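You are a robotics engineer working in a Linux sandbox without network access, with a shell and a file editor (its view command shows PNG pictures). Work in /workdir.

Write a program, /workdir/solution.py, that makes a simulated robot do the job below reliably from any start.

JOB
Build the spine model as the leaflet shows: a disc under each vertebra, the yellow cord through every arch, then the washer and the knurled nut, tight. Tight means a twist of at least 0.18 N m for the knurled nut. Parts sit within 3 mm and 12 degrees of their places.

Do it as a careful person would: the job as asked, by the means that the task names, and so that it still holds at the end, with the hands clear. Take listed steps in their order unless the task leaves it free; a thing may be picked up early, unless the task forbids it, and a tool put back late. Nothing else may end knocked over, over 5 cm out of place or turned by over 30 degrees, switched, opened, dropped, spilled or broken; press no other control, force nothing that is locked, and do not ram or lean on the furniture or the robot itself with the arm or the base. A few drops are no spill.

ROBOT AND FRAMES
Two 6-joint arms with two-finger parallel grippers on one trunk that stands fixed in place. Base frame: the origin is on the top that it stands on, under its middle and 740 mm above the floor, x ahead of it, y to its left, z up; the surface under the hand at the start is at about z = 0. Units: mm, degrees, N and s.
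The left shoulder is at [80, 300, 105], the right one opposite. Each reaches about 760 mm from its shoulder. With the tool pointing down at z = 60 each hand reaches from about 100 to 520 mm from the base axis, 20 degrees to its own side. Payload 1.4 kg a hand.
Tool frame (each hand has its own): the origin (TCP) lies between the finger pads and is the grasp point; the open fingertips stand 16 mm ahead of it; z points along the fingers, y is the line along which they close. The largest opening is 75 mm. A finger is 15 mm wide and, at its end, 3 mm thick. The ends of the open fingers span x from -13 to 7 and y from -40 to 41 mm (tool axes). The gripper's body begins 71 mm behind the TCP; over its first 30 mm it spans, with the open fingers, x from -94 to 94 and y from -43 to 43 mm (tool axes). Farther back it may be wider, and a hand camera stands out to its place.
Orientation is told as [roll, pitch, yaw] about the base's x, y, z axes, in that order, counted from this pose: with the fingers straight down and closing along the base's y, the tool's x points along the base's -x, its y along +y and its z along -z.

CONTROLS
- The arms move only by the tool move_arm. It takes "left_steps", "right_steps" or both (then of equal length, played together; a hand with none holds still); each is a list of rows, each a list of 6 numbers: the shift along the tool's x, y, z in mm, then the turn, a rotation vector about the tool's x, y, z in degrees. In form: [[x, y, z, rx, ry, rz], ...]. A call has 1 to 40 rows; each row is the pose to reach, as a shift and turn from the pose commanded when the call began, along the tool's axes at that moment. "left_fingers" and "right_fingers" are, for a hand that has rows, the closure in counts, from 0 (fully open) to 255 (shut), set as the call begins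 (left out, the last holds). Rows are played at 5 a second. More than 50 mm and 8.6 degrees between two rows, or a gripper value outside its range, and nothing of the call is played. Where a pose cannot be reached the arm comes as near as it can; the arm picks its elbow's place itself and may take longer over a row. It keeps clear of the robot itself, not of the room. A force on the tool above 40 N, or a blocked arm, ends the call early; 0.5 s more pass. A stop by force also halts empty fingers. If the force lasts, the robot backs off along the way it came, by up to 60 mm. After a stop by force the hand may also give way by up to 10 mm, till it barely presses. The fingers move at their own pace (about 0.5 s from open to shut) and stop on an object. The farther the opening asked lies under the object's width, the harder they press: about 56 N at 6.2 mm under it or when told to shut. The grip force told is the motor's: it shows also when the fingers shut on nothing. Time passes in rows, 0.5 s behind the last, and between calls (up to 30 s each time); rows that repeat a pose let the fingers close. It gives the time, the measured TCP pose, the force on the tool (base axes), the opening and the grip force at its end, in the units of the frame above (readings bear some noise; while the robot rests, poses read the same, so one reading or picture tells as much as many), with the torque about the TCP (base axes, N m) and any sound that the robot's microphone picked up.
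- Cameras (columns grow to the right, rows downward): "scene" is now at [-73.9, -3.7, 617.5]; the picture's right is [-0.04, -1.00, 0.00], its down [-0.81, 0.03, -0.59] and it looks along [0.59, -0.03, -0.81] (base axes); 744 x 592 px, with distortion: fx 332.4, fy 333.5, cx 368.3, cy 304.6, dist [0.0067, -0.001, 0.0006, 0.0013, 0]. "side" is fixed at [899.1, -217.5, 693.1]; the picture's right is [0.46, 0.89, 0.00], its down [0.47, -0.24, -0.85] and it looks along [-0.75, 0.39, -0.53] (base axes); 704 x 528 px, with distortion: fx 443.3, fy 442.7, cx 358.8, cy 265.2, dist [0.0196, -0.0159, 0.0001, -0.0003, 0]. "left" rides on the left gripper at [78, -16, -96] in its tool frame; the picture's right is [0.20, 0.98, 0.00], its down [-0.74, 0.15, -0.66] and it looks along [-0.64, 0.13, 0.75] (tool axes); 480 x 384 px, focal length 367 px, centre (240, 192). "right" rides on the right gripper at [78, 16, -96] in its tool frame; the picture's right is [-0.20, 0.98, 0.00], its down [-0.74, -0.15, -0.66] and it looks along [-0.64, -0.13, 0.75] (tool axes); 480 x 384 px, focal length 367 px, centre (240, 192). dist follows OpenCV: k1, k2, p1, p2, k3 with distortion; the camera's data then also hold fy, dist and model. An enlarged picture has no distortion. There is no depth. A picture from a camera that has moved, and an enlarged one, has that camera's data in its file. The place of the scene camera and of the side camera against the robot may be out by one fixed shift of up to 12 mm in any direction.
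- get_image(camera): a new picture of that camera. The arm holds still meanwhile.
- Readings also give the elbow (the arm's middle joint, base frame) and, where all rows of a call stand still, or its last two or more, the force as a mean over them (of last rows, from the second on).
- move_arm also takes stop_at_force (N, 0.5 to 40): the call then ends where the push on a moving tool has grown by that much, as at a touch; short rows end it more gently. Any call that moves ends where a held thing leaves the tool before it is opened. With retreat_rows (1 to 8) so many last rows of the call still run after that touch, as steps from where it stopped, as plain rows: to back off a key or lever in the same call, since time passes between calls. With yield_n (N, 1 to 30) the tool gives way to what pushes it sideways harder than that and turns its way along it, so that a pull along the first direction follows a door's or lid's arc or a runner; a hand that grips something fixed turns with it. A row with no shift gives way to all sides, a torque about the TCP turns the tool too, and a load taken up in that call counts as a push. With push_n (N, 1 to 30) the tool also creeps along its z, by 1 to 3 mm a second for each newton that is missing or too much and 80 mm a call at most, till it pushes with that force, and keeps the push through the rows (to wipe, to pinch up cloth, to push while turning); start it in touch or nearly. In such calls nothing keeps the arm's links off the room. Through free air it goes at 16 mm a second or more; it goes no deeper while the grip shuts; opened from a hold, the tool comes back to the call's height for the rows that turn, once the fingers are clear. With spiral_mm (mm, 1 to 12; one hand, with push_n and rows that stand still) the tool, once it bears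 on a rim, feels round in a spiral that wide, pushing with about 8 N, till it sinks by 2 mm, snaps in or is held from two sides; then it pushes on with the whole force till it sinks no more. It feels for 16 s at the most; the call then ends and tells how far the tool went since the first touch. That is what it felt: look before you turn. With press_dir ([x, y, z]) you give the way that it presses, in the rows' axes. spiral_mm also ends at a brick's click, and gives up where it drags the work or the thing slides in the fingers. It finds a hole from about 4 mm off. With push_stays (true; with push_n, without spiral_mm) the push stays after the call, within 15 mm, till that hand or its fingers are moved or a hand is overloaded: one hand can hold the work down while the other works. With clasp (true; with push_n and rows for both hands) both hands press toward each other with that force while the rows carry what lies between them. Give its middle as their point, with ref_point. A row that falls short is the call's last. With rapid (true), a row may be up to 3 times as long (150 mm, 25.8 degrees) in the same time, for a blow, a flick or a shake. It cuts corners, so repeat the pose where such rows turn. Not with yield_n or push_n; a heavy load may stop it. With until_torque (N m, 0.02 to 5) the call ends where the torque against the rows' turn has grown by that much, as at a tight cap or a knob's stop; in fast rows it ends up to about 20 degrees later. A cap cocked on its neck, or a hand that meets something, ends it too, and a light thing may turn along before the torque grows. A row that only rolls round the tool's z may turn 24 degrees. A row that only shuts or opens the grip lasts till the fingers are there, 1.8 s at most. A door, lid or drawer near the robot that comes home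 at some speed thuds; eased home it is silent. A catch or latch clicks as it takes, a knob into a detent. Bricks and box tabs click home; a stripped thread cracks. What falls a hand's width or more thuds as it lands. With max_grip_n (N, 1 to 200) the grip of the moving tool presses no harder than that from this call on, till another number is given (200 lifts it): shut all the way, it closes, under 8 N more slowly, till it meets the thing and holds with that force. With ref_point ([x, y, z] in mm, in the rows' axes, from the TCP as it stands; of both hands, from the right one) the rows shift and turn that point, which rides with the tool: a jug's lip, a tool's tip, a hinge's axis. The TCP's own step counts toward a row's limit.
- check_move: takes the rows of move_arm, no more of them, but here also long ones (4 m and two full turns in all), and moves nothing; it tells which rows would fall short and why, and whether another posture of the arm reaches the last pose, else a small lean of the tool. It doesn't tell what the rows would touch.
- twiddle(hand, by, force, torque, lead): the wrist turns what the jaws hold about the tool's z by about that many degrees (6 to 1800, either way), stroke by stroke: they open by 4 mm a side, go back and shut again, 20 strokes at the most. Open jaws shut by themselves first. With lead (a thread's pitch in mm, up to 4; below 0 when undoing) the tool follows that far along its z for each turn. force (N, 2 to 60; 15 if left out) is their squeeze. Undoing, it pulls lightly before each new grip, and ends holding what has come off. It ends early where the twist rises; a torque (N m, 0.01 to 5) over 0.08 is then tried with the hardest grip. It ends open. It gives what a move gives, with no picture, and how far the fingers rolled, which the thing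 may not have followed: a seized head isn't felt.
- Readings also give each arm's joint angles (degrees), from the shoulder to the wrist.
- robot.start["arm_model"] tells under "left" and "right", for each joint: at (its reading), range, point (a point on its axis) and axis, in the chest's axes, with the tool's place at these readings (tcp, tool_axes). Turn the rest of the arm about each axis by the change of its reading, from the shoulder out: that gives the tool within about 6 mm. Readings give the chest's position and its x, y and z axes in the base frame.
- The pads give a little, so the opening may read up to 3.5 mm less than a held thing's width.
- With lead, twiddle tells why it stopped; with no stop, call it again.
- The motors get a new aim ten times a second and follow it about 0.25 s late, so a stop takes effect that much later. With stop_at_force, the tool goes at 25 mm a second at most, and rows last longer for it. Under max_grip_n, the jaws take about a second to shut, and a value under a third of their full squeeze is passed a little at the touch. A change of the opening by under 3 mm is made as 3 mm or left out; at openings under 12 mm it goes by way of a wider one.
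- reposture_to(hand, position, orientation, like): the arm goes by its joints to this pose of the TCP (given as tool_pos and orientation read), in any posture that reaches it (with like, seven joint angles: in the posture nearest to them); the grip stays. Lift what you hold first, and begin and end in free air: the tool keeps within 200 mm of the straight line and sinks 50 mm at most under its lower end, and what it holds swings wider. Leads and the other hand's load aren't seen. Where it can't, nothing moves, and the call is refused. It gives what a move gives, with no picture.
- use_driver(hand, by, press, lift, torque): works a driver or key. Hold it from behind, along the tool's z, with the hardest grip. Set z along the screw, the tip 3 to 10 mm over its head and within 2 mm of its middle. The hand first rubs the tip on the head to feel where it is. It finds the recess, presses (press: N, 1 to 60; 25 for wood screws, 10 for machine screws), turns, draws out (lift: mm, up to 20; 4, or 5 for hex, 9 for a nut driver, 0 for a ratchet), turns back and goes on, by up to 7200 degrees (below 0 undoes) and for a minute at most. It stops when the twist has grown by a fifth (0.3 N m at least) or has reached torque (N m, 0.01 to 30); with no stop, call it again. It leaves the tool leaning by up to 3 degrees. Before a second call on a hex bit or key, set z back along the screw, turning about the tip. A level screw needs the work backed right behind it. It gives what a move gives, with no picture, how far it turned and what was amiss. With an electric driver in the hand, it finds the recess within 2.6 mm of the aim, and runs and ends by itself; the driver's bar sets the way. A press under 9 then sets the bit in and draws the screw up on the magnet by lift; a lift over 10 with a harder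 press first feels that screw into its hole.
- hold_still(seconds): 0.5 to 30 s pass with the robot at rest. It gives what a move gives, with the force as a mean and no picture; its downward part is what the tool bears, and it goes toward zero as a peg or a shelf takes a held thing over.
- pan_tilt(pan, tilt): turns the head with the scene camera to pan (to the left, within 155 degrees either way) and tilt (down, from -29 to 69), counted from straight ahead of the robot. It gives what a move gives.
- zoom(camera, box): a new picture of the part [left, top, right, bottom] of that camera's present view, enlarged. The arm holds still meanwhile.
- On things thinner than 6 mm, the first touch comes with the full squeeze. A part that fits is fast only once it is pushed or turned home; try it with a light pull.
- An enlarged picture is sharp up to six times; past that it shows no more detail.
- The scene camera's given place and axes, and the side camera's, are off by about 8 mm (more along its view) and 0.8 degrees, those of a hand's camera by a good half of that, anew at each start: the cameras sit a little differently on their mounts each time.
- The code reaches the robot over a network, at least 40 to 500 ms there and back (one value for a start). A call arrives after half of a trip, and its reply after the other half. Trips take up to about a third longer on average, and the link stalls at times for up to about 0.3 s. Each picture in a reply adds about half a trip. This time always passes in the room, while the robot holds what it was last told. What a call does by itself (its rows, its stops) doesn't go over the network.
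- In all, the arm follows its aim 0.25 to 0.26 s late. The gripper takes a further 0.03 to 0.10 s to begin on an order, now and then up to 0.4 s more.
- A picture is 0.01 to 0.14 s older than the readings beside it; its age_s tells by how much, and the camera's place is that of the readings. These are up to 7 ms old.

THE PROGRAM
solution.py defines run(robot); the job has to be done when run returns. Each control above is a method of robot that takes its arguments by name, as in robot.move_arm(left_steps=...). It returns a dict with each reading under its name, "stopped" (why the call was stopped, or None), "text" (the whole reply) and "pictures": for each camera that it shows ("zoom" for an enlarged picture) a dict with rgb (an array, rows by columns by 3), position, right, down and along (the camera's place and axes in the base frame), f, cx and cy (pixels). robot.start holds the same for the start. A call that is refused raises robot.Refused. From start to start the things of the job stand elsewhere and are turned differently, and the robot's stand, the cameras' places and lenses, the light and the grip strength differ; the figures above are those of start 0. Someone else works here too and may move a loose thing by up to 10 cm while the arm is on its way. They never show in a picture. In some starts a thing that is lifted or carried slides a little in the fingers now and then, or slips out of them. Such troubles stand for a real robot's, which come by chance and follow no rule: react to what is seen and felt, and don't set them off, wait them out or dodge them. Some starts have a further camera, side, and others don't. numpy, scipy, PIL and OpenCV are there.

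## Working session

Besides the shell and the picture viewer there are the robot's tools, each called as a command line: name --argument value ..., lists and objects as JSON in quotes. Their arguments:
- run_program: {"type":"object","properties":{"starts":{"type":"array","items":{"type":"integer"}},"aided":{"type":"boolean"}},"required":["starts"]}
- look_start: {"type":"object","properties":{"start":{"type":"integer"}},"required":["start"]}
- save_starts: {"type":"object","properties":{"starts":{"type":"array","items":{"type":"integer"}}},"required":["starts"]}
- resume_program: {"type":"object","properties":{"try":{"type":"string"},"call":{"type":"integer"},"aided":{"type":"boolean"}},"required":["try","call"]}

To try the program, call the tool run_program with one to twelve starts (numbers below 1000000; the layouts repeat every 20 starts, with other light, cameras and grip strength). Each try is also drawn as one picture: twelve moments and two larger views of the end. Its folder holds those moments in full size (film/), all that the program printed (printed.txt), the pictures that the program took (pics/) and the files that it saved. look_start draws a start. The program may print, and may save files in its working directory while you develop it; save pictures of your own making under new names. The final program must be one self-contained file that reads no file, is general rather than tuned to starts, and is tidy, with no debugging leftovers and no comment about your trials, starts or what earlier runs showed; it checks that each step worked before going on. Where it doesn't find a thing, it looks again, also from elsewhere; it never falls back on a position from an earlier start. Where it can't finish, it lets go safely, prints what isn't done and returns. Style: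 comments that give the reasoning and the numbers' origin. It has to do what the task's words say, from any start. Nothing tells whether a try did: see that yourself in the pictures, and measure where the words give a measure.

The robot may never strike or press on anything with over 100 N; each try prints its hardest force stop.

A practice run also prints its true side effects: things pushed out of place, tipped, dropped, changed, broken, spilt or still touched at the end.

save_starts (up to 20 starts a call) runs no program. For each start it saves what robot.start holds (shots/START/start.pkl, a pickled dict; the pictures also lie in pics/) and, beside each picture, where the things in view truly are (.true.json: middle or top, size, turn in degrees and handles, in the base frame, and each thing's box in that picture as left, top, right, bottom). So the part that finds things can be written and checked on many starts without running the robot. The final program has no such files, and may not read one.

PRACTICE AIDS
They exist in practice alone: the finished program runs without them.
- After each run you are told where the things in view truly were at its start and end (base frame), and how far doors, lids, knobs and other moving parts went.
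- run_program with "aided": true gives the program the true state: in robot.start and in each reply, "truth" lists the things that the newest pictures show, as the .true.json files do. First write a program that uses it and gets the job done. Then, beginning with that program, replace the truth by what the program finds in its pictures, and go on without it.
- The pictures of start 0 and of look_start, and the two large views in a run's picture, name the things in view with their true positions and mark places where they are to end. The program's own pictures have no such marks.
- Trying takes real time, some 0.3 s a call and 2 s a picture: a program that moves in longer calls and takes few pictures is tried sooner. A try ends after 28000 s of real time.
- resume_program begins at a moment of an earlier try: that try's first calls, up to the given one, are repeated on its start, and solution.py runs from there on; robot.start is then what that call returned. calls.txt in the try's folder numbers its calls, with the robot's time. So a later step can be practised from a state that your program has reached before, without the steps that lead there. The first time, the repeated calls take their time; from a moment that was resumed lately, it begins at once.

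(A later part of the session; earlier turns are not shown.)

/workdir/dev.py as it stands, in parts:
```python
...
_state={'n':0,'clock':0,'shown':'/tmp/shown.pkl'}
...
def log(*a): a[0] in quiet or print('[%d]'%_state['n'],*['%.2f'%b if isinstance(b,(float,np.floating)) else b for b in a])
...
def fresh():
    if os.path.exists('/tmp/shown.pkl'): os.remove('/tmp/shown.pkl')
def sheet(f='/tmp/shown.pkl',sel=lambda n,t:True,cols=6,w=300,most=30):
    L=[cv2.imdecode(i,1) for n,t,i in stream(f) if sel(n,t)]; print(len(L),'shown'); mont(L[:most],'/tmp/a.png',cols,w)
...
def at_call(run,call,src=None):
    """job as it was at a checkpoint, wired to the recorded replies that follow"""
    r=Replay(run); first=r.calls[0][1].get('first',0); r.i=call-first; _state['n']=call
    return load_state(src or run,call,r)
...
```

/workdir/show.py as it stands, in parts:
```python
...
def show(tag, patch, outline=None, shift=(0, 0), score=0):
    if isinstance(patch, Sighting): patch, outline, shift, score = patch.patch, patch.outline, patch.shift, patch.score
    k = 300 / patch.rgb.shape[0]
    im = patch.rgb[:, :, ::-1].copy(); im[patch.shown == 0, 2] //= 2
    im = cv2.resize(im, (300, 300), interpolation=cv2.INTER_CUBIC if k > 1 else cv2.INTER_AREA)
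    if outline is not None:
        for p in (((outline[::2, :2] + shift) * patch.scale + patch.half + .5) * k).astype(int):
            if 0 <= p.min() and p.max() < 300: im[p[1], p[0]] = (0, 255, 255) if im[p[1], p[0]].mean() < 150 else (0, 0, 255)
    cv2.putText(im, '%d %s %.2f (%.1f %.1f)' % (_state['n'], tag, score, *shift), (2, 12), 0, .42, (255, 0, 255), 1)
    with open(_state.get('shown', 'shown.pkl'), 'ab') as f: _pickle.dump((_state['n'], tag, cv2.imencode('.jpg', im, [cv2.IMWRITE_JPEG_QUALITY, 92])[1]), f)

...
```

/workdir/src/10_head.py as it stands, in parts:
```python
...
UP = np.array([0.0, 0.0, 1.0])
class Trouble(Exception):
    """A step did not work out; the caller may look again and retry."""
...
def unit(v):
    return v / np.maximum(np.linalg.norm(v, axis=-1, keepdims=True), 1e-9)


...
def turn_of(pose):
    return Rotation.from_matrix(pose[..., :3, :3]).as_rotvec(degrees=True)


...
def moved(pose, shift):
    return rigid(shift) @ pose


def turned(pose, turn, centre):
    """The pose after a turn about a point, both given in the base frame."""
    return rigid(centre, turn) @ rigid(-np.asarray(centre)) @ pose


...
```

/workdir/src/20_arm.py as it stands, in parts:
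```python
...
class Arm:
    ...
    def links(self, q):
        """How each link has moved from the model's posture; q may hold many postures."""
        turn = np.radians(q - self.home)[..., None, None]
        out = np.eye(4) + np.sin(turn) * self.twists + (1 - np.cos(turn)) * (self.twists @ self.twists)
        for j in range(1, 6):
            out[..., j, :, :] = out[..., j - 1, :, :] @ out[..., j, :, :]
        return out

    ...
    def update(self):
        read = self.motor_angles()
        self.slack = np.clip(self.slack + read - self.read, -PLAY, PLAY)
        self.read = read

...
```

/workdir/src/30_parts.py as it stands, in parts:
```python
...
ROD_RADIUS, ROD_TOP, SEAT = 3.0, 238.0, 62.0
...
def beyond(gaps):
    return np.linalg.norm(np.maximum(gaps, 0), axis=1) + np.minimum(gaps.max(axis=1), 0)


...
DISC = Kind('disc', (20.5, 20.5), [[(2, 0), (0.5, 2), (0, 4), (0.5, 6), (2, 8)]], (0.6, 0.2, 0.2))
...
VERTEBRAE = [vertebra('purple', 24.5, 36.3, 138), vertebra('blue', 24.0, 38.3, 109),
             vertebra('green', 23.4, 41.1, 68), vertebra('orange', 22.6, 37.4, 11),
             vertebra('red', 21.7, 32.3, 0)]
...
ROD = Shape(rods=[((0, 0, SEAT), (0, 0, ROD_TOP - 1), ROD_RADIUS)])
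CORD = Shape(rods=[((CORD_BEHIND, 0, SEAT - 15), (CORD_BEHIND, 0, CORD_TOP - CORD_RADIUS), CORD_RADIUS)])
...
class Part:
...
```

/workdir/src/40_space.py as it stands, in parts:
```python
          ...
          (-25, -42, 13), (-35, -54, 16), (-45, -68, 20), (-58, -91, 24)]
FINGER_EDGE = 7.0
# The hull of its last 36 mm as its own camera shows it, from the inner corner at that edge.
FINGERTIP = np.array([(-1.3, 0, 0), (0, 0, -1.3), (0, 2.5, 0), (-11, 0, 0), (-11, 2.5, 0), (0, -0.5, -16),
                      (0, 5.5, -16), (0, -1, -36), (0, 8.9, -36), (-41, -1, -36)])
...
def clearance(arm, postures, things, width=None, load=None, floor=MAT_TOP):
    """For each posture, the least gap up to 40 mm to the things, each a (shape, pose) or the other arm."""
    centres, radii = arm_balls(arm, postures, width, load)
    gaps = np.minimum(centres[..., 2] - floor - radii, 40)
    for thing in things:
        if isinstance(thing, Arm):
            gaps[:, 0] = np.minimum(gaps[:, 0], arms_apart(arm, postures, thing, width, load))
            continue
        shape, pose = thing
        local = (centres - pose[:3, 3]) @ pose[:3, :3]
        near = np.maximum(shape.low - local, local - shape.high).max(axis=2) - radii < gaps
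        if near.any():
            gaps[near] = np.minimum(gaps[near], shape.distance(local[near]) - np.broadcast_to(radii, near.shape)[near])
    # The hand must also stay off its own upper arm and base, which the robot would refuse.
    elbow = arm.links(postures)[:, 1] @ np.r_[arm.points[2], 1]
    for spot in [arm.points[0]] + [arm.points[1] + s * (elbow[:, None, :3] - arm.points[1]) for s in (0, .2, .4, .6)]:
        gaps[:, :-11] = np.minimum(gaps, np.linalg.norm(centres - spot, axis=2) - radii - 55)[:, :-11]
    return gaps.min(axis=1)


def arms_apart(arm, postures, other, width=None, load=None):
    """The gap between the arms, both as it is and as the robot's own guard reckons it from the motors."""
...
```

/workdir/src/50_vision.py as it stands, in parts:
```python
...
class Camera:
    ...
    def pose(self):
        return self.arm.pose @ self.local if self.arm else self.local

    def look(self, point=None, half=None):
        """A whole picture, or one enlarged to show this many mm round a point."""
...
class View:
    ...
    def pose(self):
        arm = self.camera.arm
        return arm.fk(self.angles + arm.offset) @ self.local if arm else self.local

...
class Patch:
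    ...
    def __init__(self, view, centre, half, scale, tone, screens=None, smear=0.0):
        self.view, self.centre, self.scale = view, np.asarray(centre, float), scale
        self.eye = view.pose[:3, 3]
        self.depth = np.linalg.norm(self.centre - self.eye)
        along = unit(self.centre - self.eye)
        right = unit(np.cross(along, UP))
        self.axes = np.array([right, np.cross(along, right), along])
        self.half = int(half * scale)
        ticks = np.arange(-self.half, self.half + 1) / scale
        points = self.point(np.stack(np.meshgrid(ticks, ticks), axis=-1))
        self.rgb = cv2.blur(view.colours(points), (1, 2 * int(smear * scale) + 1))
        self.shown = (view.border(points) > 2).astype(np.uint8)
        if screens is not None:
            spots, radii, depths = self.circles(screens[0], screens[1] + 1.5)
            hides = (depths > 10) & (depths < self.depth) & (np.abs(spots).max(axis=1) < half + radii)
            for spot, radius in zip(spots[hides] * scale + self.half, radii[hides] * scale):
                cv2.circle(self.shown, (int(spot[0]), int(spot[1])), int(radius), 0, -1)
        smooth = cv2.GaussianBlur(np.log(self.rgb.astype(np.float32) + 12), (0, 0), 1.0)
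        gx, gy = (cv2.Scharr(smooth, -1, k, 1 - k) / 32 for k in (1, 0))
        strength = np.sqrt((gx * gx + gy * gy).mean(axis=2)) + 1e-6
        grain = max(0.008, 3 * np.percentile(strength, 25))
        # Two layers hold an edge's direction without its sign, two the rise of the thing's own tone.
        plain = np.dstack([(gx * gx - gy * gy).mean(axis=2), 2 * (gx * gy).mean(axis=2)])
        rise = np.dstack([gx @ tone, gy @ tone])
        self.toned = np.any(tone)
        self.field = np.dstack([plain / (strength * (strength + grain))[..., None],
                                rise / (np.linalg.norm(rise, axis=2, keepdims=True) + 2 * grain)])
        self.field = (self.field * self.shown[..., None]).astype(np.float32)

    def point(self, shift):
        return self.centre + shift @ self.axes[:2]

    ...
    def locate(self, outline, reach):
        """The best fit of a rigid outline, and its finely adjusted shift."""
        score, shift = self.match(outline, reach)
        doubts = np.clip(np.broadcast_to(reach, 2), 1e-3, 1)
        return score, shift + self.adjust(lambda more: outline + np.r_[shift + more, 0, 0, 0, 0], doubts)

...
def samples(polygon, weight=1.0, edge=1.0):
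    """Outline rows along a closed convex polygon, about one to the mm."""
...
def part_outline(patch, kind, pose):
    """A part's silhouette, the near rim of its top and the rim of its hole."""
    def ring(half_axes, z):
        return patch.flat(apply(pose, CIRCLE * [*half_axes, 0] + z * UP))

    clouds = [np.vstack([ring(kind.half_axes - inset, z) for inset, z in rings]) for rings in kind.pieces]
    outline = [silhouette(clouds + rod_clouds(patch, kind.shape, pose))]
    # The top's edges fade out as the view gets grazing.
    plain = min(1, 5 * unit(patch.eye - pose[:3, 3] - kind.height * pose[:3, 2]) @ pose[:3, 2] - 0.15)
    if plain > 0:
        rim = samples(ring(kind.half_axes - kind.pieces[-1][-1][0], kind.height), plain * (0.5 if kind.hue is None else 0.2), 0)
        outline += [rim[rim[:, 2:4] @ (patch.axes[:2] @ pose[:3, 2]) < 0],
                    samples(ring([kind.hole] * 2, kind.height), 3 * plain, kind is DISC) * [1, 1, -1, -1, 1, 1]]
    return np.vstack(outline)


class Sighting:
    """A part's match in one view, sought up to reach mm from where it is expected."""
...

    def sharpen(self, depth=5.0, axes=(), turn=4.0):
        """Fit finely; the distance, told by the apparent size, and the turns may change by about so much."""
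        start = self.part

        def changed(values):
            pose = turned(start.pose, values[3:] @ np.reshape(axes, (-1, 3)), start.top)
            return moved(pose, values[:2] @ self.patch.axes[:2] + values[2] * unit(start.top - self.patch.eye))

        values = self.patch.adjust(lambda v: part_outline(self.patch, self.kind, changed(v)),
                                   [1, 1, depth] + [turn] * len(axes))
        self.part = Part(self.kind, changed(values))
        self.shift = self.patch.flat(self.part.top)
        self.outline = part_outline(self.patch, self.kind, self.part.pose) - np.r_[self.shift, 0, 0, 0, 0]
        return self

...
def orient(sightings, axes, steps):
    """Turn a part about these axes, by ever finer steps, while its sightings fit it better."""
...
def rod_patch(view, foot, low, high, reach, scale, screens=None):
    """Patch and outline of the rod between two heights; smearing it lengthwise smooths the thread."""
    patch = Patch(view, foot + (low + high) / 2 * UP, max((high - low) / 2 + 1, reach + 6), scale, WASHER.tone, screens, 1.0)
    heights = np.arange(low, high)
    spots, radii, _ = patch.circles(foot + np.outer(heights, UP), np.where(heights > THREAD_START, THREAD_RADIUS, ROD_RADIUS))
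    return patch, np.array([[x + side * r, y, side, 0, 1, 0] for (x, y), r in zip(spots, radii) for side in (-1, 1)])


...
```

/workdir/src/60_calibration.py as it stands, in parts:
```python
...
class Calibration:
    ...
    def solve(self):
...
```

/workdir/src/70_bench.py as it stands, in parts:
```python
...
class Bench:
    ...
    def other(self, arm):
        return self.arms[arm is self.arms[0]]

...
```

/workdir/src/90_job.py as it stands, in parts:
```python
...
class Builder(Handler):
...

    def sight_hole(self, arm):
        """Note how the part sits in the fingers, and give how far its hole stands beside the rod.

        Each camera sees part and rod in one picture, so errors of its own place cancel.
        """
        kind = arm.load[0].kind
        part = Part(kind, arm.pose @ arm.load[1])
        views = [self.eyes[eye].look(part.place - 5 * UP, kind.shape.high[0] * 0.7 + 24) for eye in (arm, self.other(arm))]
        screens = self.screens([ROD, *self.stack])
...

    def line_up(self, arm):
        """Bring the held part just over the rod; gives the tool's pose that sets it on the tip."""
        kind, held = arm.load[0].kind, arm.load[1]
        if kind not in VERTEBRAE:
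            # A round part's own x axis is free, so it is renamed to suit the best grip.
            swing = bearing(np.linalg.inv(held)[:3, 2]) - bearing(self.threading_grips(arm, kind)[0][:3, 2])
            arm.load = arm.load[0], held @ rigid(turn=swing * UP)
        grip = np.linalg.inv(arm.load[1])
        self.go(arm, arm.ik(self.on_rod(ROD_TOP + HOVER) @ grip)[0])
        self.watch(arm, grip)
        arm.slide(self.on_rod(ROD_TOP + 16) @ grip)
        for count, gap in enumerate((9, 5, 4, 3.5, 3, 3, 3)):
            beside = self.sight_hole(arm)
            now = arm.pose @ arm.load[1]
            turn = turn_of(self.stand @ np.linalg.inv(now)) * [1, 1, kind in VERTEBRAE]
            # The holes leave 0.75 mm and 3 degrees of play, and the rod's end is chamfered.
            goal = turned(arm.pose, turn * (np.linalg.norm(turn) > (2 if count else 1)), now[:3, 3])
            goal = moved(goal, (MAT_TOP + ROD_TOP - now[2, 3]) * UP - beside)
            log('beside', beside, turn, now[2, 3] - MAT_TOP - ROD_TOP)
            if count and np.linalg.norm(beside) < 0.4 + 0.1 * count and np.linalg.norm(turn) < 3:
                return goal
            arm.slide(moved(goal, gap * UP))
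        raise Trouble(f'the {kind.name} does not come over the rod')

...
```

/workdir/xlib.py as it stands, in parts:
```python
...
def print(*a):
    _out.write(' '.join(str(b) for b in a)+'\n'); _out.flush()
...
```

View /tmp/a.png

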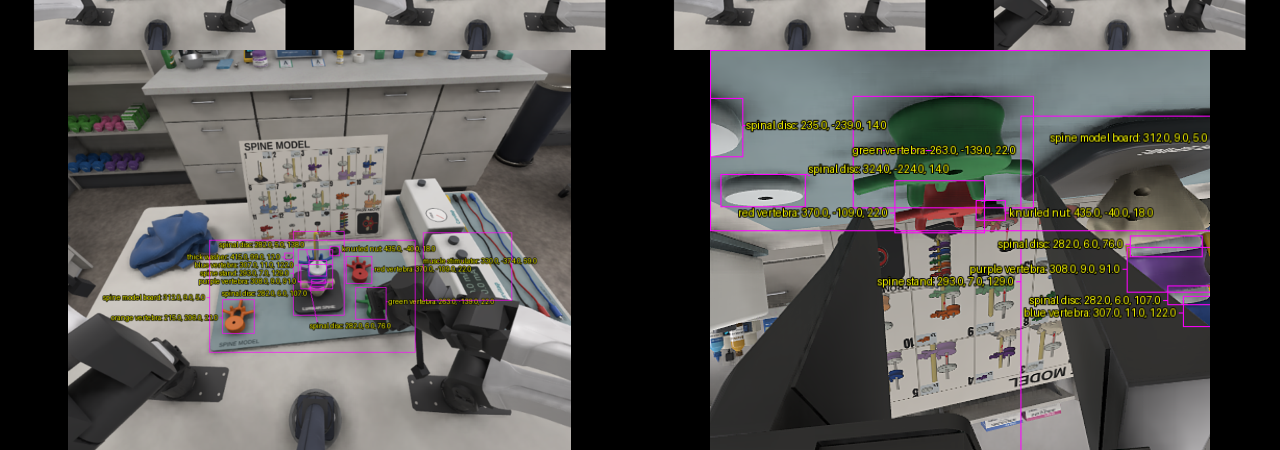

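```bash
cd /workdir && python3 - <<'E'
s=open('src/40_space.py').read()
a=s.index("    # The hand must also stay off its own"); b=s.index("    return gaps.min(axis=1)\n\n\ndef arms_apart")
s=s[:a]+'''    # The robot's guard also keeps the hand off its own upper arm and off a box round its base.
    elbow = arm.links(postures)[:, 1] @ np.r_[arm.points[2], 1]
    own = [np.linalg.norm(centres - arm.points[1] - s * (elbow[:, None, :3] - arm.points[1]), axis=2) - 55
           for s in (0, 0.2, 0.4, 0.6)]
    own.append(beyond(np.abs(centres - arm.points[0] * [1, 1, 0]) - [50, 112, 80]))
    gaps[:, :-LINK_BALLS] = np.minimum(gaps, np.min(own, axis=0) - radii)[:, :-LINK_BALLS]
'''+s[b:]
s=s.replace("FINGER_EDGE = 7.0\n","FINGER_EDGE = 7.0\nLINK_BALLS = 11         # so many of an arm's balls, the last ones, lie behind the hand\n")
open('src/40_space.py','w').write(s)
s=open('src/30_parts.py').read()
s=s.replace("np.linalg.norm(np.maximum(gaps, 0), axis=1) + np.minimum(gaps.max(axis=1), 0)","np.linalg.norm(np.maximum(gaps, 0), axis=-1) + np.minimum(gaps.max(axis=-1), 0)")
open('src/30_parts.py','w').write(s)

s=open('src/50_vision.py').read()
s=s.replace("(depths < self.depth) &","(depths < self.depth + 10) &")
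s=s.replace('''        outline += [rim[rim[:, 2:4] @ (patch.axes[:2] @ pose[:3, 2]) < 0],
                    samples(ring([kind.hole] * 2, kind.height), 3 * plain, kind is DISC) * [1, 1, -1, -1, 1, 1]]
''','''        hole = ring([kind.hole] * 2, kind.height)
        inward = unit(np.roll(hole, 1, axis=0) - np.roll(hole, -1, axis=0))[:, ::-1] * [-1, 1]
        outline += [rim[rim[:, 2:4] @ (patch.axes[:2] @ pose[:3, 2]) < 0],
                    np.c_[hole, inward, np.tile([1.3 * plain, kind is DISC], (len(hole), 1))]]
''')
s=s.replace("def sharpen(self, depth=5.0, axes=(), turn=4.0):","def sharpen(self, depth=5.0, axes=(), turn=4.0, across=1.0):").replace("[1, 1, depth] + [turn]","[across, 1, depth] + [turn]")
open('src/50_vision.py','w').write(s)

s=open('src/90_job.py').read()
a=s.index("    def sight_hole("); b=s.index("    def line_up(")
s=s[:a]+'''    def sight_held(self, camera, part, reach, across):
        """A held part and the rod's nearest point as one picture shows them, and its level cross axis."""
        view = camera.look(part.place - 8 * UP, part.kind.shape.high[0] * 0.7 + 26)
        screens, axes = self.screens([ROD, CORD, *self.stack]), np.eye(3)[:2 + (part.kind in VERTEBRAE)]
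        patch, outline = rod_patch(view, self.stand[:3, 3], max(ROD_TOP - 40, self.seat + 3), ROD_TOP - 3, 4, 5.0, screens)
        score, shift = patch.locate(outline, (4, 0))
        show('rod', patch, outline, shift, score)
        if score < 0.25:
            raise Trouble('the rod is not where it was')
        rough = Sighting(view, part, reach, 2.0, screens)
        if rough.score < 0.55 and across > 0.5:
            orient([rough], axes, (8, 4, 2))
        show('rough', rough)
        if rough.score < 0.25:
            raise Trouble(f'the {part.kind.name} does not sit right in the fingers')
        fine = Sighting(view, rough.part, (min(across, 1), 1), 4.0, screens).sharpen(across, axes, 3, across)
        show('fine', fine)
        log('seen', camera.name, rough.score, fine.part.place - part.place, turn_of(fine.part.pose @ np.linalg.inv(part.pose)), 'rod', score, shift[0])
        return fine.part, patch.point(shift), unit(np.cross(patch.point(shift) - patch.eye, UP))

    def sight_hole(self, arm):
        """Note how the part sits in the fingers, and give how far its hole stands beside the rod.

        Each camera sees part and rod in one picture, so errors of its own place cancel.
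        """
        part = Part(arm.load[0].kind, arm.pose @ arm.load[1])
        # The part can slide along the jaws, but hardly up or down by more than a third of its height.
        sag = part.kind.height / 3 + 1
        seen, rod, side_on = self.sight_held(self.eyes[self.other(arm)], part, (16, sag + 3), 1.0)
        ahead = side_on @ (seen.place - rod)
        along = np.cross(arm.pose[:3, 1], UP)
        slide = (ahead - side_on @ (part.place - self.stand[:3, 3])) / (side_on @ along)
        part.pose = moved(seen.pose, part.place + slide * along - seen.place)
        # The fingertips hide a flat part's sides from their own camera, but they hold it midway.
        across = 0.3 if part.kind.height < 10 else 1.0
        part.pose = moved(part.pose, (arm.pose[:3, 3] - part.place) @ arm.pose[:3, 1] * arm.pose[:3, 1])
        own, rod, head_on = self.sight_held(self.eyes[arm], part, (2.5 * across, sag), across)
        halfway = turn_of(seen.pose @ np.linalg.inv(own.pose)) / 2
        arm.load = arm.load[0], np.linalg.inv(arm.pose) @ turned(own.pose, halfway, own.place)
        return np.linalg.solve([side_on, head_on, UP], [ahead, head_on @ (own.place - rod), 0])

'''+s[b:]
open('src/90_job.py','w').write(s)
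s=open('show.py').read().replace("outline[::2, :2]","outline[::(2 if len(outline) > 120 else 1), :2]"); open('show.py','w').write(s)
E
cat > /tmp/t6.py <<'E'
import sys,time; sys.path.insert(0,'/workdir')
from dev import *
fresh()
def redo(run,cp,n):
    b=at_call(run,cp); r=b.link.robot; first=r.calls[0][1].get('first',0); r.i=n-2-first; _state['n']=n-2
    b.link.reply=r.calls[r.i][2]
    for a in b.arms: a.update()
    arm=next(a for a in b.arms if a.load); print('  ->',b.sight_hole(arm))
redo('016_start3',242,221); redo('016_start3',242,236); redo('015_start3',95,95); redo('015_start3',184,184)
sheet(sel=lambda n,t:t=='fine',cols=4,w=380)
E
python3 /tmp/t6.py
```

```text
Traceback (most recent call last):
  File "/tmp/t6.py", line 9, in <module>
    redo('016_start3',242,221); redo('016_start3',242,236); redo('015_start3',95,95); redo('015_start3',184,184)
    ~~~~^^^^^^^^^^^^^^^^^^^^^^
  File "/tmp/t6.py", line 5, in redo
    b=at_call(run,cp); r=b.link.robot; first=r.calls[0][1].get('first',0); r.i=n-2-first; _state['n']=n-2
                                                                                          ^^^^^^
NameError: name '_state' is not defined
```

View /tmp/a.png

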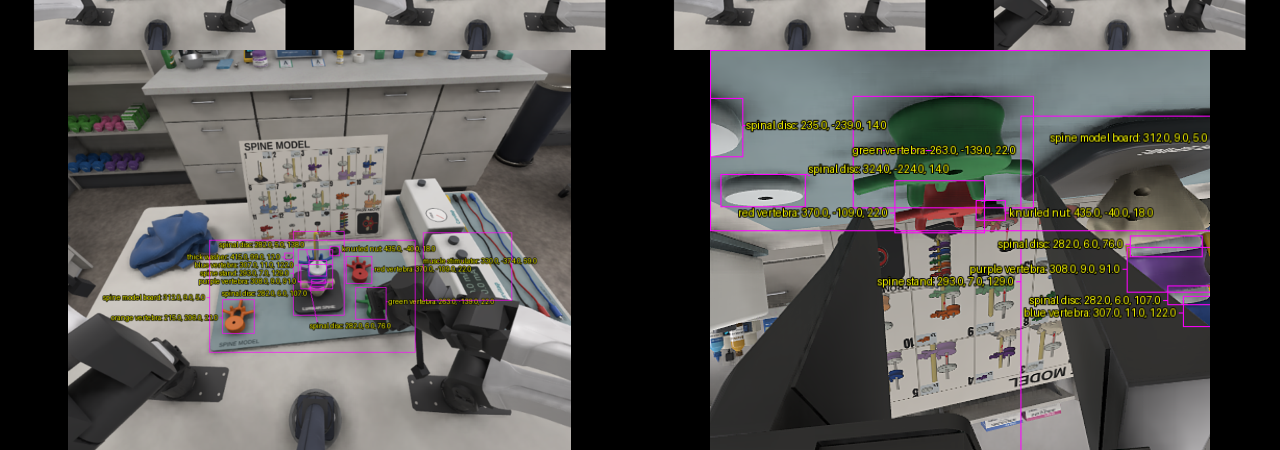

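```bash
cd /workdir && ls && wc -l src/*.py
```

```text
build.py
cal1.py
cal2.py
calx.py
dev.py
e1.py
e2.py
e3.py
e4.py
e5.py
e6.py
geo.py
geo2.py
harness.py
kin.py
mont.py
o
pics
runs
shots
show.py
solution.py
src
start0
x1.py
x2.py
x3.py
x4.py
x5.py
xl.py
xlib.py
   84 src/10_head.py
  238 src/20_arm.py
  121 src/30_parts.py
  123 src/40_space.py
  455 src/50_vision.py
   58 src/60_calibration.py
  227 src/70_bench.py
  147 src/80_hands.py
  213 src/90_job.py
 1666 total
```

```bash
cd /workdir && cat src/10_head.py src/20_arm.py
```

```text
"""Build the spine model: discs and vertebrae onto the rod, then washer and nut.

Units are mm, degrees, N and N m; poses are 4 x 4 matrices in the base frame.
"""
from functools import cached_property

import cv2
import numpy as np
from scipy import ndimage
from scipy.optimize import least_squares
from scipy.spatial import cKDTree
from scipy.spatial.distance import cdist
from scipy.spatial.transform import Rotation

UP = np.array([0.0, 0.0, 1.0])


class Trouble(Exception):
    """A step did not work out; the caller may look again and retry."""


# ---------------------------------------------------------------- geometry

def unit(v):
    return v / np.maximum(np.linalg.norm(v, axis=-1, keepdims=True), 1e-9)


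def wrap(angle):
    return (angle + 180.0) % 360.0 - 180.0


def level(azimuth):
    """The horizontal unit vector with this azimuth."""
    a = np.radians(azimuth)
    return np.stack([np.cos(a), np.sin(a), 0 * a], axis=-1)


def bearing(v):
    return np.degrees(np.arctan2(v[1], v[0]))


def rigid(shift=(0, 0, 0), turn=(0, 0, 0)):
    """The pose with this shift and rotation vector."""
    pose = np.eye(4)
    pose[:3, :3] = Rotation.from_rotvec(turn, degrees=True).as_matrix()
    pose[:3, 3] = shift
    return pose


def turn_of(pose):
    return Rotation.from_matrix(pose[..., :3, :3]).as_rotvec(degrees=True)


def apply(pose, points):
    return np.asarray(points, float) @ pose[:3, :3].T + pose[:3, 3]


def moved(pose, shift):
    return rigid(shift) @ pose


def turned(pose, turn, centre):
    """The pose after a turn about a point, both given in the base frame."""
    return rigid(centre, turn) @ rigid(-np.asarray(centre)) @ pose


def tool_pose(position, roll_pitch_yaw):
    pose = rigid(position)
    pose[:3, :3] = Rotation.from_euler('xyz', roll_pitch_yaw, degrees=True).as_matrix() * [-1, 1, -1]
    return pose


def hand_pose(position, tilt, azimuth):
    """Jaws closing level; the fingers lean from straight down toward the azimuth."""
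    return tool_pose(position, [0, -tilt, azimuth])


def between(start, end, count):
    """Poses on the straight way from start to end, both included."""
    turn = turn_of(end @ np.linalg.inv(start))
    shift = end[:3, 3] - start[:3, 3]
    return np.array([moved(turned(start, s * turn, start[:3, 3]), s * shift)
                     for s in np.linspace(0, 1, count)])


# -------------------------------------------------------------------- arms

JOINTS = [0, 1, 3, 4, 5, 6]     # the third of the seven listed joints is a dummy
# Friction leaves a motor this far behind its aim, and a link is a further PLAY behind
# its motor (degrees; measured by reversing each joint and watching with the hand camera).
LAG = np.array([0.2, 0.4, 0.4, 0.7, 0.5, 0.4])
PLAY = np.array([0.15, 0.0, 0.0, 0.05, 0.13, 0.1])


class Link:
    """The connection to the robot; it keeps the newest readings."""

    def __init__(self, robot):
        self.robot = robot
        self.reply = robot.start

    def call(self, control, **arguments):
        try:
            reply = getattr(self.robot, control)(**arguments)
        except self.robot.Refused as refusal:
            raise Trouble(f'{control} was refused: {refusal}') from None
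        self.reply = {**self.reply, 'stopped': None, **reply}
        return reply


class Arm:
    """Kinematics and motion of one arm, in true joint angles.

    The true angles differ from the read ones by an offset that the calibration finds.
    Commands lead the wanted angles by the friction lag, so the soft arm keeps to its path.
    """

    def __init__(self, link, name):
        self.link, self.name = link, name
        self.side = 1 if name == 'left' else -1
        start = link.robot.start
        model = start['arm_model'][name]
        chest = rigid(start['chest position'])
        chest[:3, :3] = np.transpose(start['chest axes'])
        self.home = np.array(model['at'])[JOINTS]
        self.range = np.array(model['range'])[JOINTS]
        self.points = apply(chest, np.array(model['point'])[JOINTS])
        self.axes = unit(np.array(model['axis'])[JOINTS] @ chest[:3, :3].T)
        tool = rigid(model['tcp'])
        tool[:3, :3] = Rotation.from_matrix(np.transpose(model['tool_axes'])).as_matrix()
        self.tool = chest @ tool
        self.twists = np.zeros((6, 4, 4))
        self.twists[:, :3, :3] = np.cross(np.eye(3), self.axes[:, None])
        self.twists[:, :3, 3] = np.cross(self.points, self.axes)
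        self.offset = np.zeros(6)       # true minus read angles
        self.bias = np.zeros(6)         # middle of the friction band
        self.lag = LAG.copy()           # half its width
        self.doubt = np.tile(np.diag([0.4, 0.2]) ** 2, (6, 1, 1))       # covariance of these two
        self.lean = np.zeros(6)         # where in that band each command stands, -1 to 1
        self.slack = np.zeros(6)        # how far each link trails its motor
        self.load = None                # the held part and its pose in the tool frame
        self.read = self.motor_angles()
        self.command, self.aim = None, self.q

    def links(self, q):
        """How each link has moved from the model's posture; q may hold many postures."""
        turn = np.radians(q - self.home)[..., None, None]
        out = np.eye(4) + np.sin(turn) * self.twists + (1 - np.cos(turn)) * (self.twists @ self.twists)
        for j in range(1, 6):
            out[..., j, :, :] = out[..., j - 1, :, :] @ out[..., j, :, :]
        return out

    def fk(self, q):
        return self.links(q)[..., 5, :, :] @ self.tool

    def toward(self, q, goal, damping):
        """A damped least-squares step from postures toward poses, and by how much they miss these."""
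        links = self.links(q)
        now = links[:, 5] @ self.tool
        # A radian counts like 200 mm, about the length of the hand.
        miss = np.c_[goal[:, :3, 3] - now[:, :3, 3], 200 * np.radians(turn_of(goal @ np.linalg.inv(now)))]
        axes = np.einsum('njab,jb->nja', links[..., :3, :3], self.axes)
        points = np.einsum('njab,jb->nja', links[..., :3, :3], self.points) + links[..., :3, 3]
        rates = np.concatenate([np.cross(axes, now[:, None, :3, 3] - points), 200 * axes], axis=2)
        step = np.linalg.solve(rates @ rates.transpose(0, 2, 1) + damping ** 2 * np.eye(6), rates @ miss[..., None])
        return np.degrees(step[..., 0]), miss

    def ik(self, poses, seed=None):
        """Postures for the poses, and how many degrees each stays inside the joint ranges."""
        goal = np.reshape(poses, (-1, 4, 4))
        q = np.tile(self.home if seed is None else seed, (len(goal), 1))
        if seed is None:
            away = (goal[:, :3, 3] - 150 * goal[:, :3, 2] - self.points[0]).T
            q[:, 0] = -bearing(away)
            q[:, 5] = wrap(bearing(away) - bearing(goal[:, :3, 1].T) + 90) * np.sign(-self.axes[5, 2])
        for _ in range(40):
            step, miss = self.toward(q, goal, 5)
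            if np.abs(miss).max() < 0.005:
                break
            q += step * np.minimum(1, 20 / (np.abs(step).max(axis=1, keepdims=True) + 1e-9))
        room = np.where(np.abs(miss).max(axis=1) < 0.3, self.room(q), -99.0)
        return (q, room) if np.ndim(poses) == 3 else (q[0], room[0])

    def room(self, q):
        """Degrees left to the nearest joint limit, for the true and for the read angles."""
        low = self.range[:, 0] + np.maximum(self.offset, 0)
        high = self.range[:, 1] + np.minimum(self.offset, 0)
        return np.minimum(q - low, high - q).min(axis=-1)

    def reading(self, what):
        return self.link.reply[f'{self.name}_{what}']

    def motor_angles(self):
        """The joints' readings (good to 1 mrad), bettered by that of the tool's pose (good to 0.1 mm)."""
        angles = np.array(self.reading('joint angles'))[JOINTS]
        pose = tool_pose(self.reading('tool_pos'), self.reading('orientation'))
        return angles + self.toward(angles[None], pose[None], 100)[0][0]

    @property
    def q(self):
        return self.read - self.slack + self.offset

    @property
    def pose(self):
        return self.fk(self.q)

    @property
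    def width(self):
        return self.reading('width')

    def update(self):
        read = self.motor_angles()
        self.slack = np.clip(self.slack + read - self.read, -PLAY, PLAY)
        self.read = read

    def resync(self):
        """Make the commanded pose known again, which a cut-short call leaves open."""
        self.update()
        here = self.fk(self.read)
        angles = Rotation.from_matrix(here[:3, :3] * [-1, 1, -1]).as_euler('xyz', degrees=True)
        self.command = self.read.copy()
        try:
            self.link.call('reposture_to', hand=self.name, position=here[:3, 3].tolist(),
                           orientation=angles.tolist(), like=np.insert(self.read, 2, 0).tolist())
        except Trouble:
            # Refused close to the other arm; then the command is still about one lag ahead.
            self.command += self.bias + self.lean * self.lag
        self.update()
        self.lean = np.clip((self.command - self.read - self.bias) / self.lag, -1, 1)
        self.aim = self.q

    def play(self, path, trim=True, **options):
        """Run through the postures, a row each.

        With trim, what is left of the error corrects later commands; it must be off
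        whenever the hand may bear on something, or the push would keep growing.
        """
        if self.command is None:
            self.resync()
        commands, before = [], self.q
        for q in path:
            # A joint that turns back by 0.1 degree has its command cross the whole band.
            self.lean = np.clip(self.lean + (q - self.aim) / 0.05, -1, 1)
            self.aim = q
            commands.append(q - self.offset + self.bias + self.lean * (self.lag + PLAY))
        rows, last = [], self.command
        for command in commands:
            step = np.linalg.inv(self.fk(last)) @ self.fk(command)
            parts = int(max(np.linalg.norm(step[:3, 3]) / 48, np.linalg.norm(turn_of(step)) / 8.2)) + 1
            rows.extend(np.linspace(last, command, parts + 1)[1:])
            last = command
        # A row's turn is told from the call's start, so a call must stay well under 180 degrees.
        while rows:
            steps = np.linalg.inv(self.fk(self.command)) @ self.fk(np.array(rows[:40]))
            turns = turn_of(steps)
            count = np.argmax(np.r_[np.linalg.norm(turns, axis=1) > 150, True])
            steps = np.c_[steps[:, :3, 3], turns][:count]
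            reply = self.link.call('move_arm', **{self.name + '_steps': steps.tolist()}, **options)
            self.command, rows = rows[count - 1], rows[count:]
            self.update()
            why = reply['stopped'] or next((key for key in reply if 'out of reach' in key), None)
            if why:
                self.resync()
                raise Trouble(f'the {self.name} arm stopped: {why}')
        # Bias and lag drift with the posture, by about 0.2 and 0.06 degree over 40 degrees.
        self.doubt += np.diag([0.2, 0.06]) ** 2 * (np.abs(self.q - before).max() + 1) / 40
        if trim:
            self.trim()

    def trim(self):
        """Share the error left on each joint between its bias and its lag (a Kalman step)."""
        weights = np.c_[np.ones(6), self.lean] * (np.abs(self.lean) > 0.99)[:, None]
        spread = np.einsum('jab,jb->ja', self.doubt, weights)
        gain = spread / ((spread * weights).sum(axis=1, keepdims=True) + 0.03 ** 2)
        log('trim', self.name, self.q, self.lean, self.command - self.read, self.aim - self.q)
        change = gain * (self.aim - self.q)[:, None]
        # One odd reading must not spoil a lag; with the elbow nearly straight they are all odd.
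        lag = np.clip(self.lag + np.clip(change[:, 1], -0.12, 0.12) * (self.q[2] > 50), 0.03, 1.4)
        self.bias = np.clip(self.bias + (change * weights).sum(axis=1) - self.lean * (lag - self.lag), -2.5, 2.5)
        self.lag = lag
        self.doubt -= gain[:, :, None] * spread[:, None, :]
        self.aim = self.q

    def follow(self, postures, speed=150.0, **options):
        """Go through the postures at about this many mm/s, easing in and out."""
        way = np.vstack([self.aim, postures])
        poses = self.fk(way)
        steps = np.linalg.inv(poses[:-1]) @ poses[1:]
        # A degree of the hand or of a joint takes as long as 5 or 3.5 mm of travel.
        length = np.max([np.linalg.norm(steps[:, :3, 3], axis=1), 5 * np.linalg.norm(turn_of(steps), axis=1),
                         3.5 * np.abs(np.diff(way, axis=0)).max(axis=1)], axis=0)
        along = np.r_[0, np.cumsum(length + 1e-6)]
        count = int(along[-1] / (0.2 * speed)) + 1
        pace = np.convolve(np.ones(count), [1, 1, 1] if along[-1] > 10 else [1])
        at = along[-1] * np.cumsum(pace) / pace.sum()
        self.play(np.array([np.interp(at, along, joint) for joint in way.T]).T, **options)

    def line(self, goal):
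        """Postures along the straight way to a pose."""
        postures, room = self.ik(between(self.fk(self.aim), goal, 9)[1:], self.aim)
        if room.min() < 0.5:
            raise Trouble(f'the {self.name} arm cannot reach along its way')
        return postures

    def slide(self, goal, speed=80.0, **options):
        self.follow(self.line(goal), speed, **options)

    def fingers(self, counts, rows=3, **options):
        """Work the fingers while the arm holds its command."""
        if self.command is None:
            self.resync()
        self.link.call('move_arm', **{self.name + '_steps': [[0] * 6] * rows,
                                      self.name + '_fingers': int(counts)}, **options)
        self.update()

    def open_to(self, width):
        self.fingers(counts_for(width))


def counts_for(width):
    """The crank makes the opening a curved function of the counts (read off the gripper)."""
    return int(np.interp(width, [0, 22, 37, 41, 51, 75], [255, 180, 130, 115, 80, 0]))
```

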